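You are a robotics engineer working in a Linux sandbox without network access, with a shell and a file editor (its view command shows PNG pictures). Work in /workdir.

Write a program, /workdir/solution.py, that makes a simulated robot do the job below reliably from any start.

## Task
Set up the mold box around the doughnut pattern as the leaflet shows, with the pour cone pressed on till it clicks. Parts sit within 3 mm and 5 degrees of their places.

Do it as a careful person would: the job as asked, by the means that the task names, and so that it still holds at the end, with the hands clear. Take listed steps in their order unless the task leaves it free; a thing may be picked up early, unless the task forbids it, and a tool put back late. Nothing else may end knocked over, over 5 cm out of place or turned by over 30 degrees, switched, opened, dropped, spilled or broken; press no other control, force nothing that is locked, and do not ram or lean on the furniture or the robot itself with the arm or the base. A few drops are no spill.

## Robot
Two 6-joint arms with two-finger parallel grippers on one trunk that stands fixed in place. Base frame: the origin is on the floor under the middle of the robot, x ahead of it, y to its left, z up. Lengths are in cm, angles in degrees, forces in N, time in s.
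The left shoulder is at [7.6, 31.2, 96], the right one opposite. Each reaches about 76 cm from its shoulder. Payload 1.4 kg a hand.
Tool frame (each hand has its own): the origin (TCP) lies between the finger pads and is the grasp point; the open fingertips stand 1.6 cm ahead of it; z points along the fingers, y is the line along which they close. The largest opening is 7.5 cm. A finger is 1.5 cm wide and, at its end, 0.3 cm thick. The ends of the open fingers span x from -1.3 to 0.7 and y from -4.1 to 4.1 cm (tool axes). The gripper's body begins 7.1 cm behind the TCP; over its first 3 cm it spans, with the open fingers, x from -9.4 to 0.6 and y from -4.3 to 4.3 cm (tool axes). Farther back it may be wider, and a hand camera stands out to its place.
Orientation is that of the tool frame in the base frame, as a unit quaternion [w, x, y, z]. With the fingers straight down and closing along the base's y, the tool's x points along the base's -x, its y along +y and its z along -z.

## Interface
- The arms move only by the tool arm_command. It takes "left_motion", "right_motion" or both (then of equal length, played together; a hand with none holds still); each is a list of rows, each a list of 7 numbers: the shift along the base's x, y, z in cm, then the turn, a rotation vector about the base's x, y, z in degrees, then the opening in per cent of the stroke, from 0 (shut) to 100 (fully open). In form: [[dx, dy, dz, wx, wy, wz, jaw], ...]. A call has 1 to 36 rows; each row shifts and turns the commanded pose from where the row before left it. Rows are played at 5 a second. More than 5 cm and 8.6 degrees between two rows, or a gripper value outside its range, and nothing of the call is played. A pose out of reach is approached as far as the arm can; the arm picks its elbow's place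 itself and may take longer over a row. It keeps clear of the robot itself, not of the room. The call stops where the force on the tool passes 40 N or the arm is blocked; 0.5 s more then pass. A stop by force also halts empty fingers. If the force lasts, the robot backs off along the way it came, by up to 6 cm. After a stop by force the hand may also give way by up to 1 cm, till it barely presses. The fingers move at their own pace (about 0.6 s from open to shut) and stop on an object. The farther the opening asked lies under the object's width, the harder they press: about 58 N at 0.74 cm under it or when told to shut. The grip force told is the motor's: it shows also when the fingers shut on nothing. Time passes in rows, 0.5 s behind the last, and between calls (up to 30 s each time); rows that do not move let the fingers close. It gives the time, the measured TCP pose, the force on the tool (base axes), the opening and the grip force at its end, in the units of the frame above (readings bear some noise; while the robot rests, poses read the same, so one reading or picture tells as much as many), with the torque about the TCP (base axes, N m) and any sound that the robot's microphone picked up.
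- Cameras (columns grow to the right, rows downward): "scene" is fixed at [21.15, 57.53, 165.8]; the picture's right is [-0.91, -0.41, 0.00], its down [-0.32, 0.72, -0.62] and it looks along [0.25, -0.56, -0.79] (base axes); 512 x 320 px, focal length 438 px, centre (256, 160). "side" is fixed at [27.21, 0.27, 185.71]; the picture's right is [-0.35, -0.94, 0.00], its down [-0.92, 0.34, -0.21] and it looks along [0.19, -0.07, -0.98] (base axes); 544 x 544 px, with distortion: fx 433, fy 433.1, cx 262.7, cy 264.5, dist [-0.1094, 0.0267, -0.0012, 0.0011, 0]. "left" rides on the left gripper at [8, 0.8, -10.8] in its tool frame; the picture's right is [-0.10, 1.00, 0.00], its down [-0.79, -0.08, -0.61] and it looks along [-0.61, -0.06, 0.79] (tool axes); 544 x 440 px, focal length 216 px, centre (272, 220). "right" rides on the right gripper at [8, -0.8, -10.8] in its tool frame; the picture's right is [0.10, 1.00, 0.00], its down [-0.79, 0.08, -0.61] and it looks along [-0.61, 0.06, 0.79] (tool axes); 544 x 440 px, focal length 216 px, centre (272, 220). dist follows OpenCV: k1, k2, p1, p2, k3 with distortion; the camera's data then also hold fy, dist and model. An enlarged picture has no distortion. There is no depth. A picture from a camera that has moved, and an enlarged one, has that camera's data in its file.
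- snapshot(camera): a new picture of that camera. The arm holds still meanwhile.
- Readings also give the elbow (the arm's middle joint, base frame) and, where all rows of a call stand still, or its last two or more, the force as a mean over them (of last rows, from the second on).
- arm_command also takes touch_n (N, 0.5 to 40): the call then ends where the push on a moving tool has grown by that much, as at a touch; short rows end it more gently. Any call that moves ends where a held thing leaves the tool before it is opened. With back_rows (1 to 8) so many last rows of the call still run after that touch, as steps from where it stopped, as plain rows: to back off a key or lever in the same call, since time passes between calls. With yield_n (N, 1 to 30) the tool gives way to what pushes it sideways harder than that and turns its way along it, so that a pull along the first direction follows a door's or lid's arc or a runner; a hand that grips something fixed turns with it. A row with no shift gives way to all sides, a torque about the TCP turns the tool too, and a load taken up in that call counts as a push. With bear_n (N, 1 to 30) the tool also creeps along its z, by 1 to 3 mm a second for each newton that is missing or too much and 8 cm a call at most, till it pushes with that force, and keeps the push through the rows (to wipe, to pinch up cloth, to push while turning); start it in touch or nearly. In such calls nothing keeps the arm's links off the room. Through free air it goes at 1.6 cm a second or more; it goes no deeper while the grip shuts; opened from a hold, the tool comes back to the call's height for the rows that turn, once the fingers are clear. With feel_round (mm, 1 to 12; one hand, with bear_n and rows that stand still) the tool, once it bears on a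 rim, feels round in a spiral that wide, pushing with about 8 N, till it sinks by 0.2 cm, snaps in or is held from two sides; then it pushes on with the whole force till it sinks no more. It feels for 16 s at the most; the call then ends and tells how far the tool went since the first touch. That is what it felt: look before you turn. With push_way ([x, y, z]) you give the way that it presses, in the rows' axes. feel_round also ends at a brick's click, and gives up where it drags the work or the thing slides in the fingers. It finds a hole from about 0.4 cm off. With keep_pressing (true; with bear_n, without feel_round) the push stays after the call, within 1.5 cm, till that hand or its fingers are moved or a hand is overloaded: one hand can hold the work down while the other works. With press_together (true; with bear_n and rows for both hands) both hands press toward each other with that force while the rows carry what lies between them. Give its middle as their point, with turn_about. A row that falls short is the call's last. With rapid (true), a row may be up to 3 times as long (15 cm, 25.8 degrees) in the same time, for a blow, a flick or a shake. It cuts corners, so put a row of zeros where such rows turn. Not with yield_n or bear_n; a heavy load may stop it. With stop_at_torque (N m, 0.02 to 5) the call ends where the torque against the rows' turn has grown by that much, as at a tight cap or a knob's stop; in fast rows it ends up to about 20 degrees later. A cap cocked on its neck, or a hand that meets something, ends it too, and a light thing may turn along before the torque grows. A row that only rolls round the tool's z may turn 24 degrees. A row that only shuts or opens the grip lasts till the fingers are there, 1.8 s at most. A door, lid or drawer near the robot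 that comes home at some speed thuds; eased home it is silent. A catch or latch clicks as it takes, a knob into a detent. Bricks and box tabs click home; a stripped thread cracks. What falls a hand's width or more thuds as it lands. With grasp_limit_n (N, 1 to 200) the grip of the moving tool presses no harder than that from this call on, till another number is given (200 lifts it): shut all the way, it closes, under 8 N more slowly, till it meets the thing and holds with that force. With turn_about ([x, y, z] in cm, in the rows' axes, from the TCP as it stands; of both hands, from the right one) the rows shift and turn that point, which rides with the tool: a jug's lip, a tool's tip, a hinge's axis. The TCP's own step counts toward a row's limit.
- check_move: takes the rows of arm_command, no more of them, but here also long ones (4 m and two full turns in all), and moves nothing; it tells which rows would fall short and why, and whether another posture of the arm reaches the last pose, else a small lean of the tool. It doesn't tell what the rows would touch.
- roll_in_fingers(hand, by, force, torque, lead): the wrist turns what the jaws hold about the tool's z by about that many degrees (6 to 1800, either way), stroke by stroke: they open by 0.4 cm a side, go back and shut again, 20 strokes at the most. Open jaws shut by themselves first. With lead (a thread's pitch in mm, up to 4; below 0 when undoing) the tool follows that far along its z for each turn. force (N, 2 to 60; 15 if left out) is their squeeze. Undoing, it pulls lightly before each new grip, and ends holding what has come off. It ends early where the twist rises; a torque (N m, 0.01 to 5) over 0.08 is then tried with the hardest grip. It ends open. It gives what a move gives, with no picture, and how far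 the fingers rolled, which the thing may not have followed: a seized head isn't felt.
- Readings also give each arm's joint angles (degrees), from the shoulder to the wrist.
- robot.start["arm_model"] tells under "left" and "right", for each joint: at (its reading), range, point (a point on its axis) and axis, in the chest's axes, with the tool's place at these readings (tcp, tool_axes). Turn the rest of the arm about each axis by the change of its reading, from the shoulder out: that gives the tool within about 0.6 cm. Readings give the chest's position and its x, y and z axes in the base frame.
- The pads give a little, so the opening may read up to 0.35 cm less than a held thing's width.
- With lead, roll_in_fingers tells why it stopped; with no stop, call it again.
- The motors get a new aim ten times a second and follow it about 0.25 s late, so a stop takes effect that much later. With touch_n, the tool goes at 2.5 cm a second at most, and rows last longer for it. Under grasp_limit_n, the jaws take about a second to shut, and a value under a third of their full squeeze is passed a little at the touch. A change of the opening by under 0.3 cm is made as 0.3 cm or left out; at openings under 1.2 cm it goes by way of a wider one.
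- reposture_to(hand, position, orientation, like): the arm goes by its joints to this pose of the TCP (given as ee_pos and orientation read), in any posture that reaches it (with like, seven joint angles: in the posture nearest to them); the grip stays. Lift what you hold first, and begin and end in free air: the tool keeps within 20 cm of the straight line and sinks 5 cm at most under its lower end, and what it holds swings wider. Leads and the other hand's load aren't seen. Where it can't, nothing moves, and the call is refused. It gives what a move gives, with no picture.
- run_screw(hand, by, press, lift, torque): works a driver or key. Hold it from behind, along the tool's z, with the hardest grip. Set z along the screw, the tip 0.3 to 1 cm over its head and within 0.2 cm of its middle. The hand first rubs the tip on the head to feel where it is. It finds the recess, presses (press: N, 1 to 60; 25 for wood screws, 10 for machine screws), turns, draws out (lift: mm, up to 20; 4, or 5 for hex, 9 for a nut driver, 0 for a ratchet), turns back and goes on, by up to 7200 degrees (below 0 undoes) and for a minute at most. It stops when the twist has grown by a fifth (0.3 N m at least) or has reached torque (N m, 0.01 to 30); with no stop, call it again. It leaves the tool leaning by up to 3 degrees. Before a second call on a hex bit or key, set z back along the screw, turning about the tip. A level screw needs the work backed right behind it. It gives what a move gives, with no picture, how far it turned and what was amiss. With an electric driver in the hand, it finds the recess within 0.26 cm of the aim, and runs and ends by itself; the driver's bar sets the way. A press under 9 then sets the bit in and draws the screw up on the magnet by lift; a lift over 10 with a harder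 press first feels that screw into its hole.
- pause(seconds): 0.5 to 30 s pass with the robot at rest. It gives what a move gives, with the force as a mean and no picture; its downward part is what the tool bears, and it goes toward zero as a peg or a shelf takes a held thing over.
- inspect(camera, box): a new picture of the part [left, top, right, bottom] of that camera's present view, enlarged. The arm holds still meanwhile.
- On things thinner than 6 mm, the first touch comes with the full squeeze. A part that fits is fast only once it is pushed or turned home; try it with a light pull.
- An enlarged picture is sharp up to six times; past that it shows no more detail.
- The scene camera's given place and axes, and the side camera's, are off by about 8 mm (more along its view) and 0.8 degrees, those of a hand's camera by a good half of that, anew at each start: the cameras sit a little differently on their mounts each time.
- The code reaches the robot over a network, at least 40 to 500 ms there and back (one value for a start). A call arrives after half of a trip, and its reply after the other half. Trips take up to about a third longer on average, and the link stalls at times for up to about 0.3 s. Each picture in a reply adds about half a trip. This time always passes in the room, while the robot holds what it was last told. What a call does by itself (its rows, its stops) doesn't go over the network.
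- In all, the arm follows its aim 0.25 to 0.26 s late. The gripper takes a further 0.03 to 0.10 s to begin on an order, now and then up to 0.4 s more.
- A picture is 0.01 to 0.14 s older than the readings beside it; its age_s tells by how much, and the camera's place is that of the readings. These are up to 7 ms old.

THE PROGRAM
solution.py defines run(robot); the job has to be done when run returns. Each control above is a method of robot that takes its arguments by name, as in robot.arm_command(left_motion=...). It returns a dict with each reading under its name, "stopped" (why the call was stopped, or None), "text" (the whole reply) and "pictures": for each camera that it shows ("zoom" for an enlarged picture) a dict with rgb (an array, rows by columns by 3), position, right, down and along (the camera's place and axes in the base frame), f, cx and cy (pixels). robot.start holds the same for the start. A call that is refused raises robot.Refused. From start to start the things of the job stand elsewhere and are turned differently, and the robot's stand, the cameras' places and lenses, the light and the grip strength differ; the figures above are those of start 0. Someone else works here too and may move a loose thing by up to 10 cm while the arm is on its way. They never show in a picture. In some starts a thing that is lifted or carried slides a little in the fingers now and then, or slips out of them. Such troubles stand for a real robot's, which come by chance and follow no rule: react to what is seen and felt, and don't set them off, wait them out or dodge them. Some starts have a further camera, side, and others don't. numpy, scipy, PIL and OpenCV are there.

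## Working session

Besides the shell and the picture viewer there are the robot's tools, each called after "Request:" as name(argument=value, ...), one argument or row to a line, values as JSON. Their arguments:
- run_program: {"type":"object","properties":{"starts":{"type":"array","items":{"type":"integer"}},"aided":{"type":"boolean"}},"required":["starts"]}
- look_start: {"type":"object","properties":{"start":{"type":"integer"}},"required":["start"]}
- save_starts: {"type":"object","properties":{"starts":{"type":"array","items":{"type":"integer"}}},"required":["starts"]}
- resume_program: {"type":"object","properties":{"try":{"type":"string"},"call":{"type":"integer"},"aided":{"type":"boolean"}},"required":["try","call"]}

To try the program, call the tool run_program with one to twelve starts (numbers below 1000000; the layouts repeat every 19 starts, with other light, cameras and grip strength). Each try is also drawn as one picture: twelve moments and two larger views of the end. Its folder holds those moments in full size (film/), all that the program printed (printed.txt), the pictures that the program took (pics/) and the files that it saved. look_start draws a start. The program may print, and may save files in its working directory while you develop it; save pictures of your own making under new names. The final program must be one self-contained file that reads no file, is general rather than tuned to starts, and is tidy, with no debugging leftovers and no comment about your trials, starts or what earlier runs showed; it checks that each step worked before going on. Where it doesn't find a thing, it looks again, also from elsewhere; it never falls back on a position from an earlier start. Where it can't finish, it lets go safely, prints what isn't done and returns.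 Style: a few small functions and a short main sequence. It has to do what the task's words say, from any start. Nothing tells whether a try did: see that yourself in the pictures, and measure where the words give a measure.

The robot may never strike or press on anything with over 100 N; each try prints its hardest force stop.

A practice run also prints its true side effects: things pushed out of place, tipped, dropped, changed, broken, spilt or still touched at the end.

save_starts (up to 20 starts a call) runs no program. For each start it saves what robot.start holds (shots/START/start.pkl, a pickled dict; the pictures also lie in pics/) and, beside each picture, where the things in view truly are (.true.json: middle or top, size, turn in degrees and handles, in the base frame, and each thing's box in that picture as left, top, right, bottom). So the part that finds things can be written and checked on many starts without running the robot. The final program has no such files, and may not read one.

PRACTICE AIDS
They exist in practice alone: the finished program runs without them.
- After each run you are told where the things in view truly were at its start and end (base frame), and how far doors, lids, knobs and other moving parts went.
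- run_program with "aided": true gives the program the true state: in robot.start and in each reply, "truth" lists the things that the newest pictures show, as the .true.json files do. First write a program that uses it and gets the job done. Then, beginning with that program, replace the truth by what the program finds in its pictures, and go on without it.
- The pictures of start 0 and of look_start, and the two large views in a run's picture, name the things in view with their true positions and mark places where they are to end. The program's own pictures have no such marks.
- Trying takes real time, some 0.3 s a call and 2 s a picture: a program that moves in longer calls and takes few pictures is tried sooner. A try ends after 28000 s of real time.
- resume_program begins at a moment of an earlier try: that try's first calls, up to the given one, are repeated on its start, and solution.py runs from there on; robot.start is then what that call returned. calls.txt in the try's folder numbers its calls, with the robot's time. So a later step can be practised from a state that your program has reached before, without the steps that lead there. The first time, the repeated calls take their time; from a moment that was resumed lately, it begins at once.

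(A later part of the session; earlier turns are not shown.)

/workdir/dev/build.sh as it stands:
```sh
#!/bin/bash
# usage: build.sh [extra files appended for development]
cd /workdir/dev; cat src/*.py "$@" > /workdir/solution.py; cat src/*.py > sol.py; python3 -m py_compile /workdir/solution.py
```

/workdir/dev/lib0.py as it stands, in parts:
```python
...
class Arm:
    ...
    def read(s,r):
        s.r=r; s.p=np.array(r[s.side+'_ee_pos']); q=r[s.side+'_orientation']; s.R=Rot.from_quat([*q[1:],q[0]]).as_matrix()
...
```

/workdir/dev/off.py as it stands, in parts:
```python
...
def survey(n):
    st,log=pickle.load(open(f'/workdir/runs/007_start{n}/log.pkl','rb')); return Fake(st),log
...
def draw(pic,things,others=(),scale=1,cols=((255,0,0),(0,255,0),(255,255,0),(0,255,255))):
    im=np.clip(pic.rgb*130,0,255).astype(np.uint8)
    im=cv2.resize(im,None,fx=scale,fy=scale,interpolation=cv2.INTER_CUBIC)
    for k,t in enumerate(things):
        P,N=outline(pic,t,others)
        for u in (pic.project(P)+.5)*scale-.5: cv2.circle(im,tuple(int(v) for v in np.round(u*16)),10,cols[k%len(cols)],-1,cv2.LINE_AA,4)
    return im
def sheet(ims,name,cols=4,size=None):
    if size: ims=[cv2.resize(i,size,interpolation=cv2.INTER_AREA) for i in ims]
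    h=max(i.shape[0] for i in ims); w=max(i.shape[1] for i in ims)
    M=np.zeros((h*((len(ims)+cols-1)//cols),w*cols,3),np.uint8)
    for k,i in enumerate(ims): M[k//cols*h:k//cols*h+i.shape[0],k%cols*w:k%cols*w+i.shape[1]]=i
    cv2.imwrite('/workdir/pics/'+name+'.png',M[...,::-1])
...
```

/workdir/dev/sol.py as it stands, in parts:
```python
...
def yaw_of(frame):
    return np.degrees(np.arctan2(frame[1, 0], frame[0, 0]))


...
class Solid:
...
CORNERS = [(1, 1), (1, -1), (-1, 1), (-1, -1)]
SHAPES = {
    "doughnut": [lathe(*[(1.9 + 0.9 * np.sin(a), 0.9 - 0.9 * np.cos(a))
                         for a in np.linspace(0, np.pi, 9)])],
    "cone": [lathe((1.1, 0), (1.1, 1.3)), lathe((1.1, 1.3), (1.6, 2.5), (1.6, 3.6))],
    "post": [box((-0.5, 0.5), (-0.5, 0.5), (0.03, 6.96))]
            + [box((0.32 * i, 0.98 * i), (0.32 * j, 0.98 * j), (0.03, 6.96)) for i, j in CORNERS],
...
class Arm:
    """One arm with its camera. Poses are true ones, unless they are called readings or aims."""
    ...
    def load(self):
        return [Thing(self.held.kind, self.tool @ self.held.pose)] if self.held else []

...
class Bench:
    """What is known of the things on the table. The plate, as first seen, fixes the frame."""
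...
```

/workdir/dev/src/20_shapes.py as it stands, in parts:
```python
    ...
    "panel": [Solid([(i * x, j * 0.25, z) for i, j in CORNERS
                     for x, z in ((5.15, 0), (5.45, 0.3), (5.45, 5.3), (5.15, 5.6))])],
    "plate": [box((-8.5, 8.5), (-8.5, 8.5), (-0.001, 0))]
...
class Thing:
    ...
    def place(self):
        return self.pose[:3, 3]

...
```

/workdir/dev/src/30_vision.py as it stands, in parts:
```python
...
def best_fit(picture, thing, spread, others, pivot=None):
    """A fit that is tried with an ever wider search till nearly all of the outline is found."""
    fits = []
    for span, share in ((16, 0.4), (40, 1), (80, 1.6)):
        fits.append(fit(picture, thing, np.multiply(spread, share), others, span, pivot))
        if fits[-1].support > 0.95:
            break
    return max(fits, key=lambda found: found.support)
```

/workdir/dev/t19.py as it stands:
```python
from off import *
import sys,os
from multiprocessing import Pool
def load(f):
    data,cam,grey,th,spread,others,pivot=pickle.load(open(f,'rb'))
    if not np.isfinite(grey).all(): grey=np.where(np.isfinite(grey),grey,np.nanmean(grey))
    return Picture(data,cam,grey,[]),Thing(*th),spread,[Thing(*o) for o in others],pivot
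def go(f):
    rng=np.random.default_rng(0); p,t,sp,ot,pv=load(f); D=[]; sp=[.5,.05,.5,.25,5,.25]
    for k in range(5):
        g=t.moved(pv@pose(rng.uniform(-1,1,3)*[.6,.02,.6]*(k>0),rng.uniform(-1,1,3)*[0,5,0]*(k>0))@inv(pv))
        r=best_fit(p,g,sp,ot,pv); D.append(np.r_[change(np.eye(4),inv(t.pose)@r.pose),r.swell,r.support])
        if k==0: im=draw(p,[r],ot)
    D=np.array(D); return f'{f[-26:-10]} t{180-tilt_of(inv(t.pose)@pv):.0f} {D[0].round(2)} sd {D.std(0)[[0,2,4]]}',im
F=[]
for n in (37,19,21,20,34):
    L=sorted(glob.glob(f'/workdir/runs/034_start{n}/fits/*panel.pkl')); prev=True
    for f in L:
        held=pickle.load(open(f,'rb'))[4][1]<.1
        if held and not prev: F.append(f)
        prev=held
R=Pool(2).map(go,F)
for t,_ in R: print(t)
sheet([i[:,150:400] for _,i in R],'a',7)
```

View /workdir/pics/a.png

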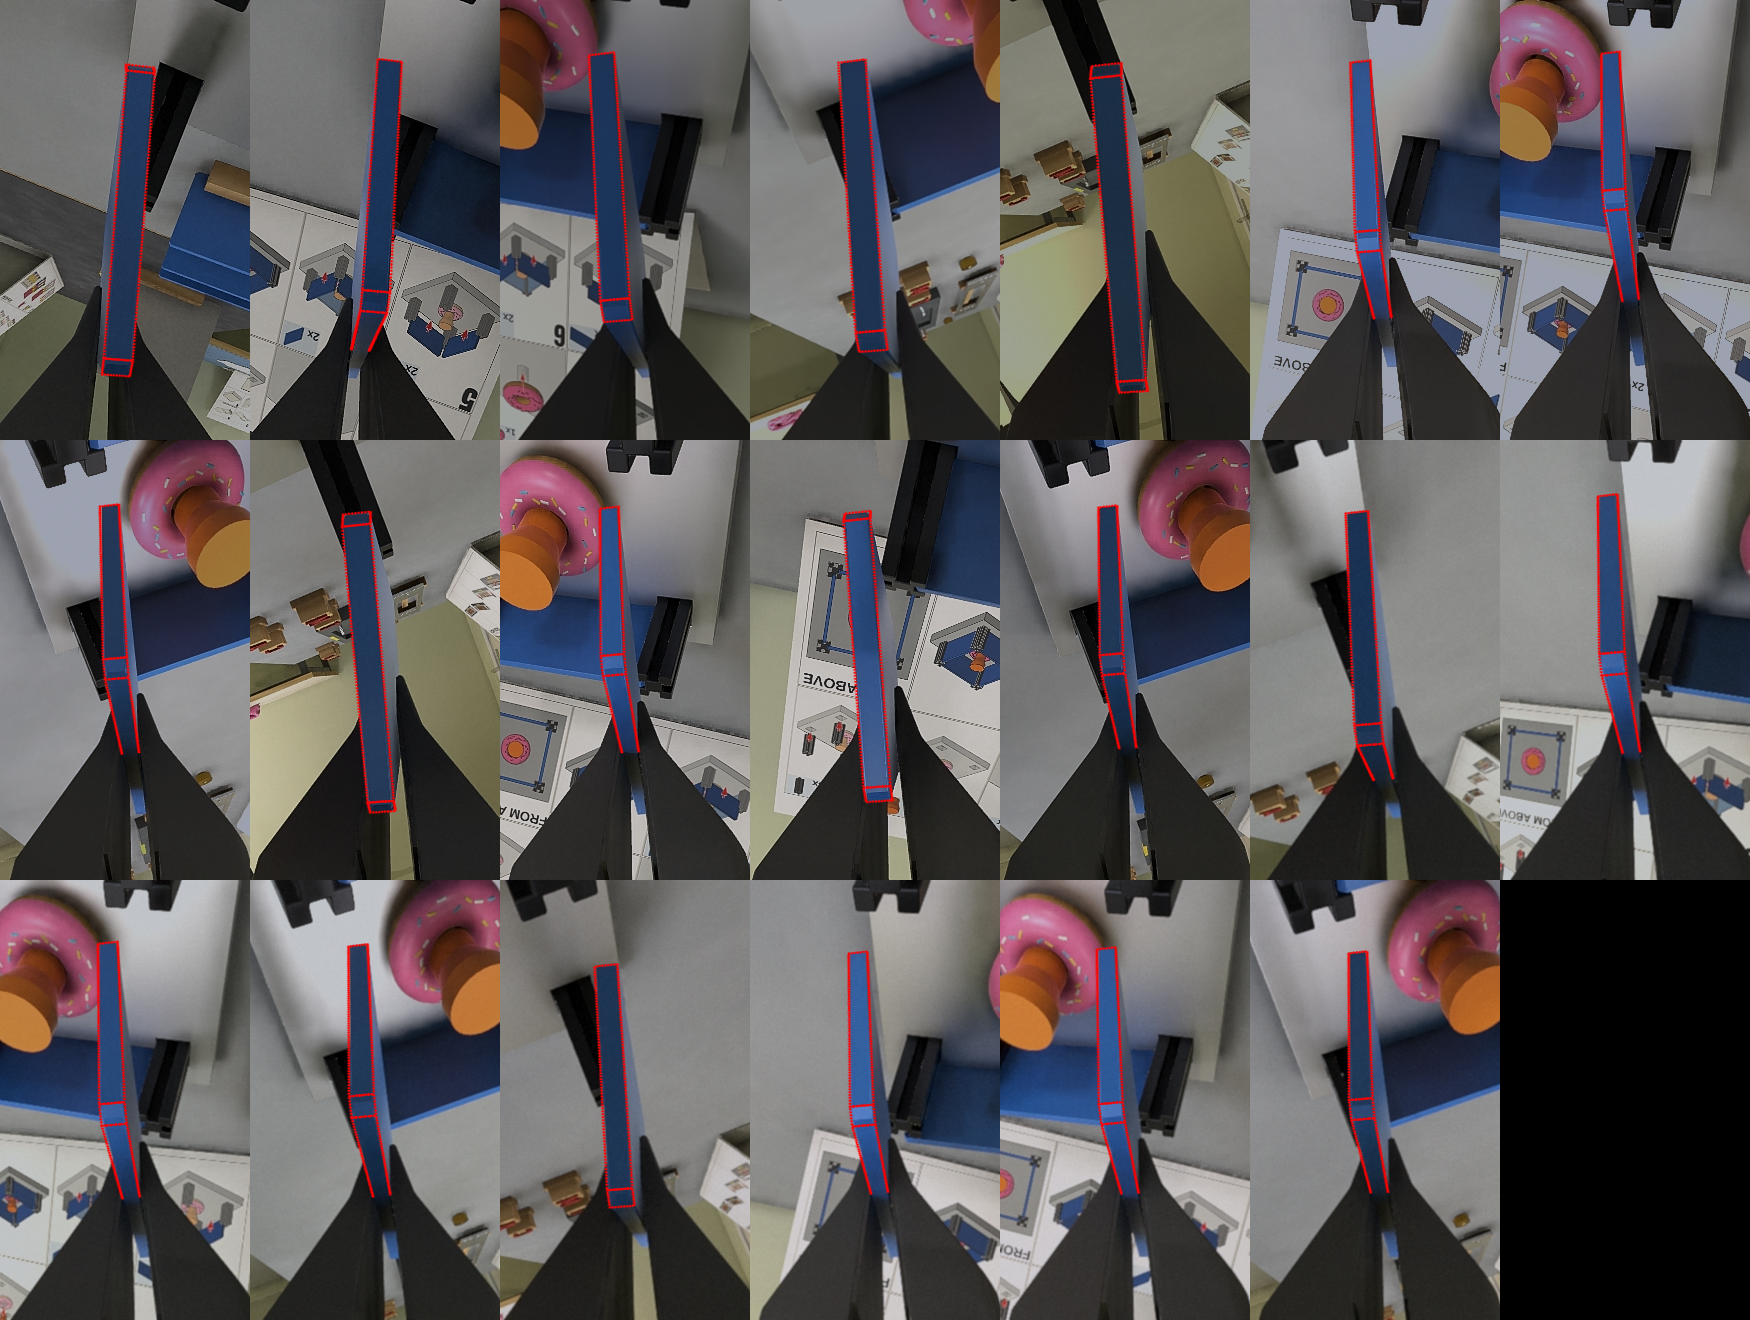

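```bash
cd /workdir/dev; python3 - <<'EOF'
s=open('src/30_vision.py').read()
s=s.replace('''        if fits[-1].support > 0.95:
            break
    return max(fits, key=lambda found: found.support)
''','''        if fits[-1].support > 0.95:
            break
    return max(fits, key=lambda found: found.support - 0.03 * fits.index(found))
''')
open('src/30_vision.py','w').write(s)
s=open('t19.py').read()
s=s.replace("def go(f):","import sol\nc=float(sys.argv[1]); sol.SHAPES['panel'][0]=Solid([(i*x,j*.25,z) for i,j in CORNERS for x,z in((5.45-c,0),(5.45,c),(5.45,5.6-c),(5.45-c,5.6))])\ndef go(f):").replace("D=np.array(D); return f","D=np.array(D); return np.r_[D[0],D.std(0)[[0,2,4]]],im; f")
s=s.replace("for t,_ in R: print(t)","A=np.array([t for t,_ in R]); print(c,np.median(A,0),np.median(abs(A[:,[0,2,4]]),0))")
open('t20.py','w').write(s)
EOF
./build.sh; export OMP_NUM_THREADS=1; for c in 0.15 0.2 0.25 0.3; do python3 t20.py $c; done; ls ../runs/034_start25/pics | head -60 | tr '\n' ' '; cat ../runs/034_start25/pics/0*_left.json | head -c 700
```

```text
0.15 [ 0.07 -0.    0.04  0.01 -0.87  0.01 -0.09  0.83  0.06  0.15  0.82] [0.11 0.07 1.04]
0.2 [ 0.01  0.    0.01  0.01 -0.24 -0.   -0.08  0.85  0.06  0.14  0.75] [0.09 0.07 0.34]
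0.25 [-0.05  0.    0.01  0.01  0.09 -0.   -0.16  0.83  0.07  0.16  0.79] [0.08 0.05 0.39]
0.3 [-0.1   0.    0.    0.01  0.16 -0.   -0.18  0.82  0.06  0.15  1.14] [0.11 0.06 0.75]
000_left.json 000_left.png 000_right.json 000_right.png 000_scene.json 000_scene.png 000_side.json 000_side.png 005_left.json 005_left.png 006_zoom.json 006_zoom.png 013_left.json 013_left.png 020_left.json 020_left.png 027_left.json 027_left.png 031_left.json 031_left.png 035_left.json 035_left.png 041_left.json 041_left.png 048_left.json 048_left.png 057_right.json 057_right.png 058_zoom.json 058_zoom.png 062_right.json 062_right.png 066_right.json 066_right.png 070_right.json 070_right.png 073_right.json 073_right.png 080_right.json 080_right.png 086_right.json 086_right.png 091_right.json 091_right.png 094_right.json 094_right.png 095_zoom.json 095_zoom.png 103_right.json 103_right.png 109_right.json 109_right.png 110_zoom.json 110_zoom.png 123_right.json 123_right.png 124_zoom.json 124_zoom.png 133_right.json 133_right.png {"position": [19.06, 45.74, 106.96], "right": [0.0904, 0.9958, 0.0085], "down": [0.7892, -0.0769, 0.6094], "along": [0.6076, -0.0485, -0.7928], "f": 215.6, "cx": 272.0, "cy": 220.0, "age_s": 0.028}{"position": [29.16, 9.69, 106.71], "right": [0.1761, 0.984, 0.029], "down": [0.5518, -0.1231, 0.8249], "along": [0.8153, -0.1293, -0.5646], "f": 215.6, "cx": 272.0, "cy": 220.0, "age_s": 0.027}{"position": [34.03, 11.57, 103.71], "right": [0.4974, 0.8664, 0.0429], "down": [0.3416, -0.241, 0.9084], "along": [0.7975, -0.4372, -0.4159], "f": 215.6, "cx": 272.0, "cy": 220.0, "age_s": 0.052}{"position": [43.72, 26.64, 104.31], "right": [0.9674, 0.2527, 0.0125], "down": [0.107, -0.4538, 0.8847], "along"
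```

```bash
cd /workdir/dev; sed -i 's/((5.15, 0), (5.45, 0.3), (5.45, 5.3), (5.15, 5.6))/((5.25, 0), (5.45, 0.2), (5.45, 5.4), (5.25, 5.6))/' src/20_shapes.py; ./build.sh; cat >> off.py <<'EOF'
import os, sol
class Replay:
    """Serves the pictures of a run in order, from a call number on."""
    def __init__(s,run,first=1):
        s.dir=f'/workdir/runs/{run}/pics/'; n=int(run.split('start')[1])%19
        s.start=pickle.load(open(f'/workdir/shots/{n}/start.pkl','rb'))
        s.files=[f[:-5] for f in sorted(os.listdir(s.dir)) if f.endswith('.json') and 'true' not in f and int(f.split('_')[0])>=first]
    def serve(s,name):
        while not s.files[0].endswith(name): s.files.pop(0)
        f=s.files.pop(0); d=json.load(open(s.dir+f+'.json')); d['rgb']=cv2.imread(s.dir+f+'.png')[...,::-1].copy(); return {'pictures':{name:d}}
    def snapshot(s,camera): return s.serve(camera)
    def inspect(s,camera,box): return s.serve('zoom')
def replay(run):
    sol.Arm.travel=sol.Arm.settle=lambda *a,**k:None
    return Bench(Replay(run))
EOF
cat > t21.py <<'EOF'
from off import *
import sys
_r=sol.refit; ims=[]
def refit(p,t,o,*a):
    r=_r(p,t,o,*a)
    if t.kind=='panels': print(t.place[:2],r.place,'%.0f %.2f'%(yaw_of(r.pose),r.support)); ims.append(draw(p,[r],p.hand))
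    return r
sol.refit=refit
b=replay(sys.argv[1]); b.survey(); print([(t.kind,t.place[:2].round(1)) for t in b.loose]); sheet(ims[:8],'a',4,(408,330))
EOF
python3 t21.py 034_start25
```

```text
[45.5 21. ] [45.12 22.34 74.4 ] 37 0.76
[45.5 21. ] [46.86 19.79 74.42] 38 0.77
[45.5 21. ] [47.92 21.25 74.48] 38 0.77
[45.5 21. ] [46.78 19.89 74.46] 37 0.65
[49.   13.25] [49.   13.25 74.5 ] -80 0.00
[49.   13.25] [50.45 12.94 74.55] 33 0.09
[49.   13.25] [49.18 14.04 74.54] 21 0.12
[49.   13.25] [50.95 14.1  74.51] 37 0.25
[90.25  7.5 ] [90.85  8.76 74.52] 42 0.20
[90.25  7.5 ] [89.85  7.58 74.47] -72 0.36
[90.25  7.5 ] [89.89  9.28 74.47] 65 0.18
[90.25  7.5 ] [90.56  6.13 74.49] -77 0.22
[46.25 29.5 ] [45.58 27.83 74.48] 38 0.14
[46.25 29.5 ] [43.95 27.7  74.51] 11 0.08
[46.25 29.5 ] [46.75 28.44 74.5 ] -53 0.19
[46.25 29.5 ] [46.3  28.67 74.49] 40 0.15
[54.   20.25] [53.87 19.96 74.49] 38 0.09
[54.   20.25] [53.38 20.67 74.5 ] 56 0.11
[54.   20.25] [53.3  20.45 74.49] 38 0.14
[54.   20.25] [52.94 20.16 74.48] 39 0.11
[('doughnut', array([37.8, -9.2])), ('cone', array([ 46.5, -11.7])), ('post', array([ 48.4, -22.8])), ('post', array([70.3,  7.4])), ('post', array([ 54.8, -17.5])), ('post', array([ 62.8, -24.1]))]
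```

View /workdir/pics/a.png

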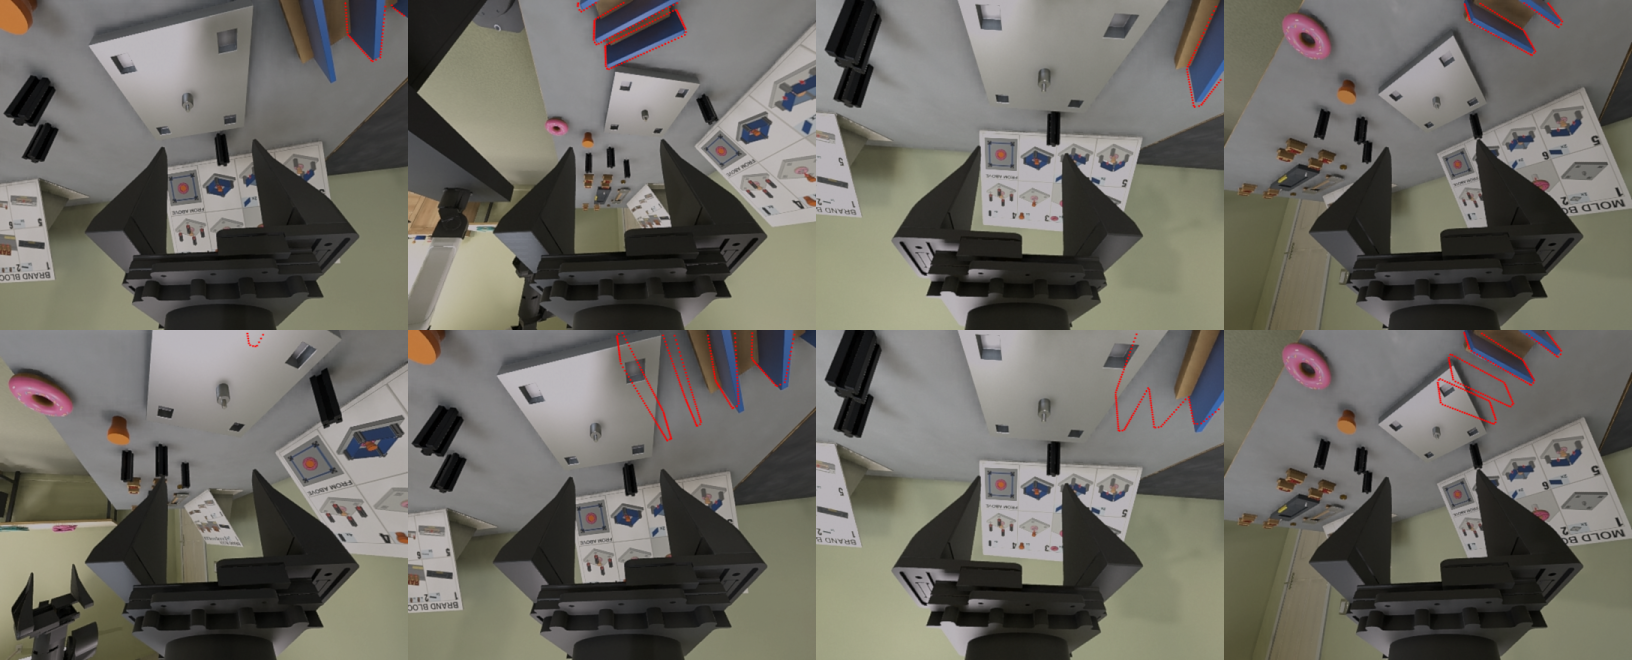

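```bash
cd /workdir/dev; ls; wc -l src/*.py; cat build.sh; cat src/10_geometry.py src/20_shapes.py
```

```text
base.py
blob.py
build.sh
cal.pkl
ck.sh
debug.py
kin.py
lib0.py
log0.pkl
m1.py
m2.py
m3.py
m4.py
m5.py
m6.py
m7.py
m8.py
m_survey.py
off.py
rep.py
sol.py
src
t1.py
t10.py
t11.py
t12.py
t13.py
t14.py
t15.py
t16.py
t17.py
t18.py
t19.py
t2.py
t20.py
t21.py
t3.py
t4.py
t5.py
t6.py
t7.py
t8.py
t9.py
vis0.py
   83 src/10_geometry.py
   95 src/20_shapes.py
  218 src/30_vision.py
  226 src/40_arm.py
  134 src/50_finding.py
  141 src/60_planning.py
  122 src/70_bench.py
  188 src/80_handling.py
 1207 total
#!/bin/bash
# usage: build.sh [extra files appended for development]
cd /workdir/dev; cat src/*.py "$@" > /workdir/solution.py; cat src/*.py > sol.py; python3 -m py_compile /workdir/solution.py
"""Sets up the mold box: doughnut, pour cone, four corner posts, four panels.

Everything is measured with the hand cameras, by fitting the parts' outlines to the pictures.
The base plate doubles as the target against which each arm is calibrated. The tight fits are
entered edge first, so that the soft wrist can slide them home. Units: cm, degrees, N.
"""
import itertools
from collections import namedtuple

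import cv2
import numpy as np
from numpy.linalg import inv, norm
from scipy.optimize import least_squares
from scipy.spatial import ConvexHull
from scipy.spatial.transform import Rotation

X, Y, Z = np.eye(3)
TABLE = 74.0                    # height given to the table; the calibration absorbs any difference
PLATE_TOP = 2.2
SOCKET_DEPTH = 1.4
SOCKET_OFFSET = 6.0
PIN_SHOULDER = 1.8
PIN_TIP = 2.75
RACK_FLOOR = 0.5
RACK_PITCH = 3.6
HEIGHT = {"doughnut": 1.8, "cone": 3.6, "post": 7.0, "panel": 5.6}
WIDTH = {"doughnut": 5.6, "cone": 3.2, "post": 2.0, "panel": 0.5}
OPENING = {"doughnut": 7.5, "cone": 5.2, "post": 3.8, "panel": 2.4}


class Trouble(Exception):
    """A step did not work out."""


# ---------------------------------------------------------------- poses (4 x 4 matrices)

def pose(place=(0, 0, 0), turn=(0, 0, 0)):
    """Pose from a place and a rotation vector."""
    frame = np.eye(4)
    frame[:3, :3] = cv2.Rodrigues(np.radians(np.array(turn, float)))[0]
    frame[:3, 3] = place
    return frame


def apply(frame, points):
    return np.asarray(points, float) @ frame[:3, :3].T + frame[:3, 3]


def change(start, end):
    """Shift and rotation vector, in the outer axes, that take one pose to another."""
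    turn = Rotation.from_matrix(end[:3, :3] @ start[:3, :3].T).as_rotvec(degrees=True)
    return np.r_[end[:3, 3] - start[:3, 3], turn]


def changed(frame, step):
    """Inverse of change()."""
    result = pose(turn=step[3:]) @ frame
    result[:3, 3] = frame[:3, 3] + step[:3]
    return result


def between(start, end, count):
    """So many poses that lead evenly from one pose up to and including another."""
    return [changed(start, change(start, end) * (k + 1) / count) for k in range(count)]


def raised(frame, height):
    return pose(Z * height) @ frame


def yaw_of(frame):
    return np.degrees(np.arctan2(frame[1, 0], frame[0, 0]))


def tilt_of(frame):
    return np.degrees(np.arccos(np.clip(frame[2, 2], -1, 1)))


def tool_pose(place, heading, tilt):
    """Fingers down, swung forward by tilt, toward the given compass heading."""
    return pose(place, Z * heading) @ pose(turn=Y * (180 - tilt))


# ---------------------------------------------------------------- shapes (lists of convex solids)

class Solid:
    def __init__(self, corners):
        hull = ConvexHull(corners)
        self.corners = hull.points[hull.vertices]
        self.planes = np.unique(hull.equations.round(4), axis=0)


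def box(xs, ys, zs):
    return Solid(list(itertools.product(xs, ys, zs)))


def lathe(*profile):
    angles = np.linspace(0, 2 * np.pi, 32, endpoint=False)
    return Solid([(r * np.cos(a), r * np.sin(a), z) for r, z in profile for a in angles])


def finger(side):
    """Sections along a finger: z, its far and near edge in x, its thickness."""
    sections = [(1.6, -0.6, 0.62, 0.28), (0.0, -2.0, 0.66, 0.55), (-2.6, -4.4, 0.72, 1.2),
                (-5.4, -10.0, 0.9, 2.3), (-7.1, -10.0, 0.9, 2.3)]
    rings = [[(x, side * y, z) for x in (far, near) for y in (0, thick)]
             for z, far, near, thick in sections]
    return [Solid(a + b) for a, b in zip(rings, rings[1:])]


CORNERS = [(1, 1), (1, -1), (-1, 1), (-1, -1)]
SHAPES = {
    "doughnut": [lathe(*[(1.9 + 0.9 * np.sin(a), 0.9 - 0.9 * np.cos(a))
                         for a in np.linspace(0, np.pi, 9)])],
    "cone": [lathe((1.1, 0), (1.1, 1.3)), lathe((1.1, 1.3), (1.6, 2.5), (1.6, 3.6))],
    "post": [box((-0.5, 0.5), (-0.5, 0.5), (0.03, 6.96))]
            + [box((0.32 * i, 0.98 * i), (0.32 * j, 0.98 * j), (0.03, 6.96)) for i, j in CORNERS],
    "panel": [Solid([(i * x, j * 0.25, z) for i, j in CORNERS
                     for x, z in ((5.25, 0), (5.45, 0.2), (5.45, 5.4), (5.25, 5.6))])],
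    "plate": [box((-8.5, 8.5), (-8.5, 8.5), (-0.001, 0))]
             + [box(SOCKET_OFFSET * i + np.array([-1.035, 1.035]),
                    SOCKET_OFFSET * j + np.array([-1.035, 1.035]), (-0.001, 0)) for i, j in CORNERS],
    "pin": [lathe((0.8, 0), (0.8, PIN_SHOULDER), (0.3, PIN_TIP))],
    "rack": [box((-4.5, 4.5), (-7, 7), (0, 1.7))],
    "clutter": [box((-0.6, 0.6), (-0.6, 0.6), (0, 3.3))],
    "left finger": finger(1),
    "right finger": finger(-1),
    "palm": [box((-10, 1), (-4.5, 4.5), (-16, -6.3))],
    "camera": [box((7.0, 10.6), (-2.2, 2.2), (-13.5, -10.0)), box((1, 7), (-1.3, 1.3), (-13, -11))],
    "slab": [box((-8.5, 8.5), (-8.5, 8.5), (-PLATE_TOP, 0))],
}
SHAPES["panels"] = [Solid(SHAPES["panel"][0].corners + Y * RACK_PITCH * k)
                    for k in (-1.5, -0.5, 0.5, 1.5)]


class Thing:
    """A shape at a pose. A part's origin is the middle of its underside; the plate's, of its top."""

    def __init__(self, kind, frame, shape=None):
        self.kind, self.pose = kind, frame
        self.shape = SHAPES[kind] if shape is None else shape
        self.radius = max(np.abs(solid.corners[:, :2]).max() for solid in self.shape) * 1.4

    @property
    def place(self):
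        return self.pose[:3, 3]

    def moved(self, motion):
        return Thing(self.kind, motion @ self.pose, self.shape)

    def corners(self):
        return apply(self.pose, np.vstack([solid.corners for solid in self.shape]))

    def blocks(self, eye, points, margin=0.0, reach=1.0):
        """Which sight lines from the eye to the points (or reach times as far) hit this thing."""
        inward = inv(self.pose)
        eye = apply(inward, eye)
        rays = apply(inward, points) - eye
        hit = np.zeros(len(rays), bool)
        for solid in self.shape:
            slope = rays @ solid.planes[:, :3].T + 1e-12
            cross = (margin - solid.planes[:, :3] @ eye - solid.planes[:, 3]) / slope
            enter = np.where(slope < 0, cross, 0).max(1)
            hit |= np.maximum(enter, 0) < np.where(slope > 0, cross, reach).min(1)
        return hit

    def distance(self, points):
        """A lower bound of the distance to the points; negative inside."""
        local = apply(inv(self.pose), points)
        return np.min([(local @ solid.planes[:, :3].T + solid.planes[:, 3]).max(-1)
                       for solid in self.shape], 0)


def gripper(tool, opening):
    return [Thing("left finger", tool @ pose(Y * opening / 2)),
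            Thing("right finger", tool @ pose(-Y * opening / 2)), Thing("palm", tool)]
```

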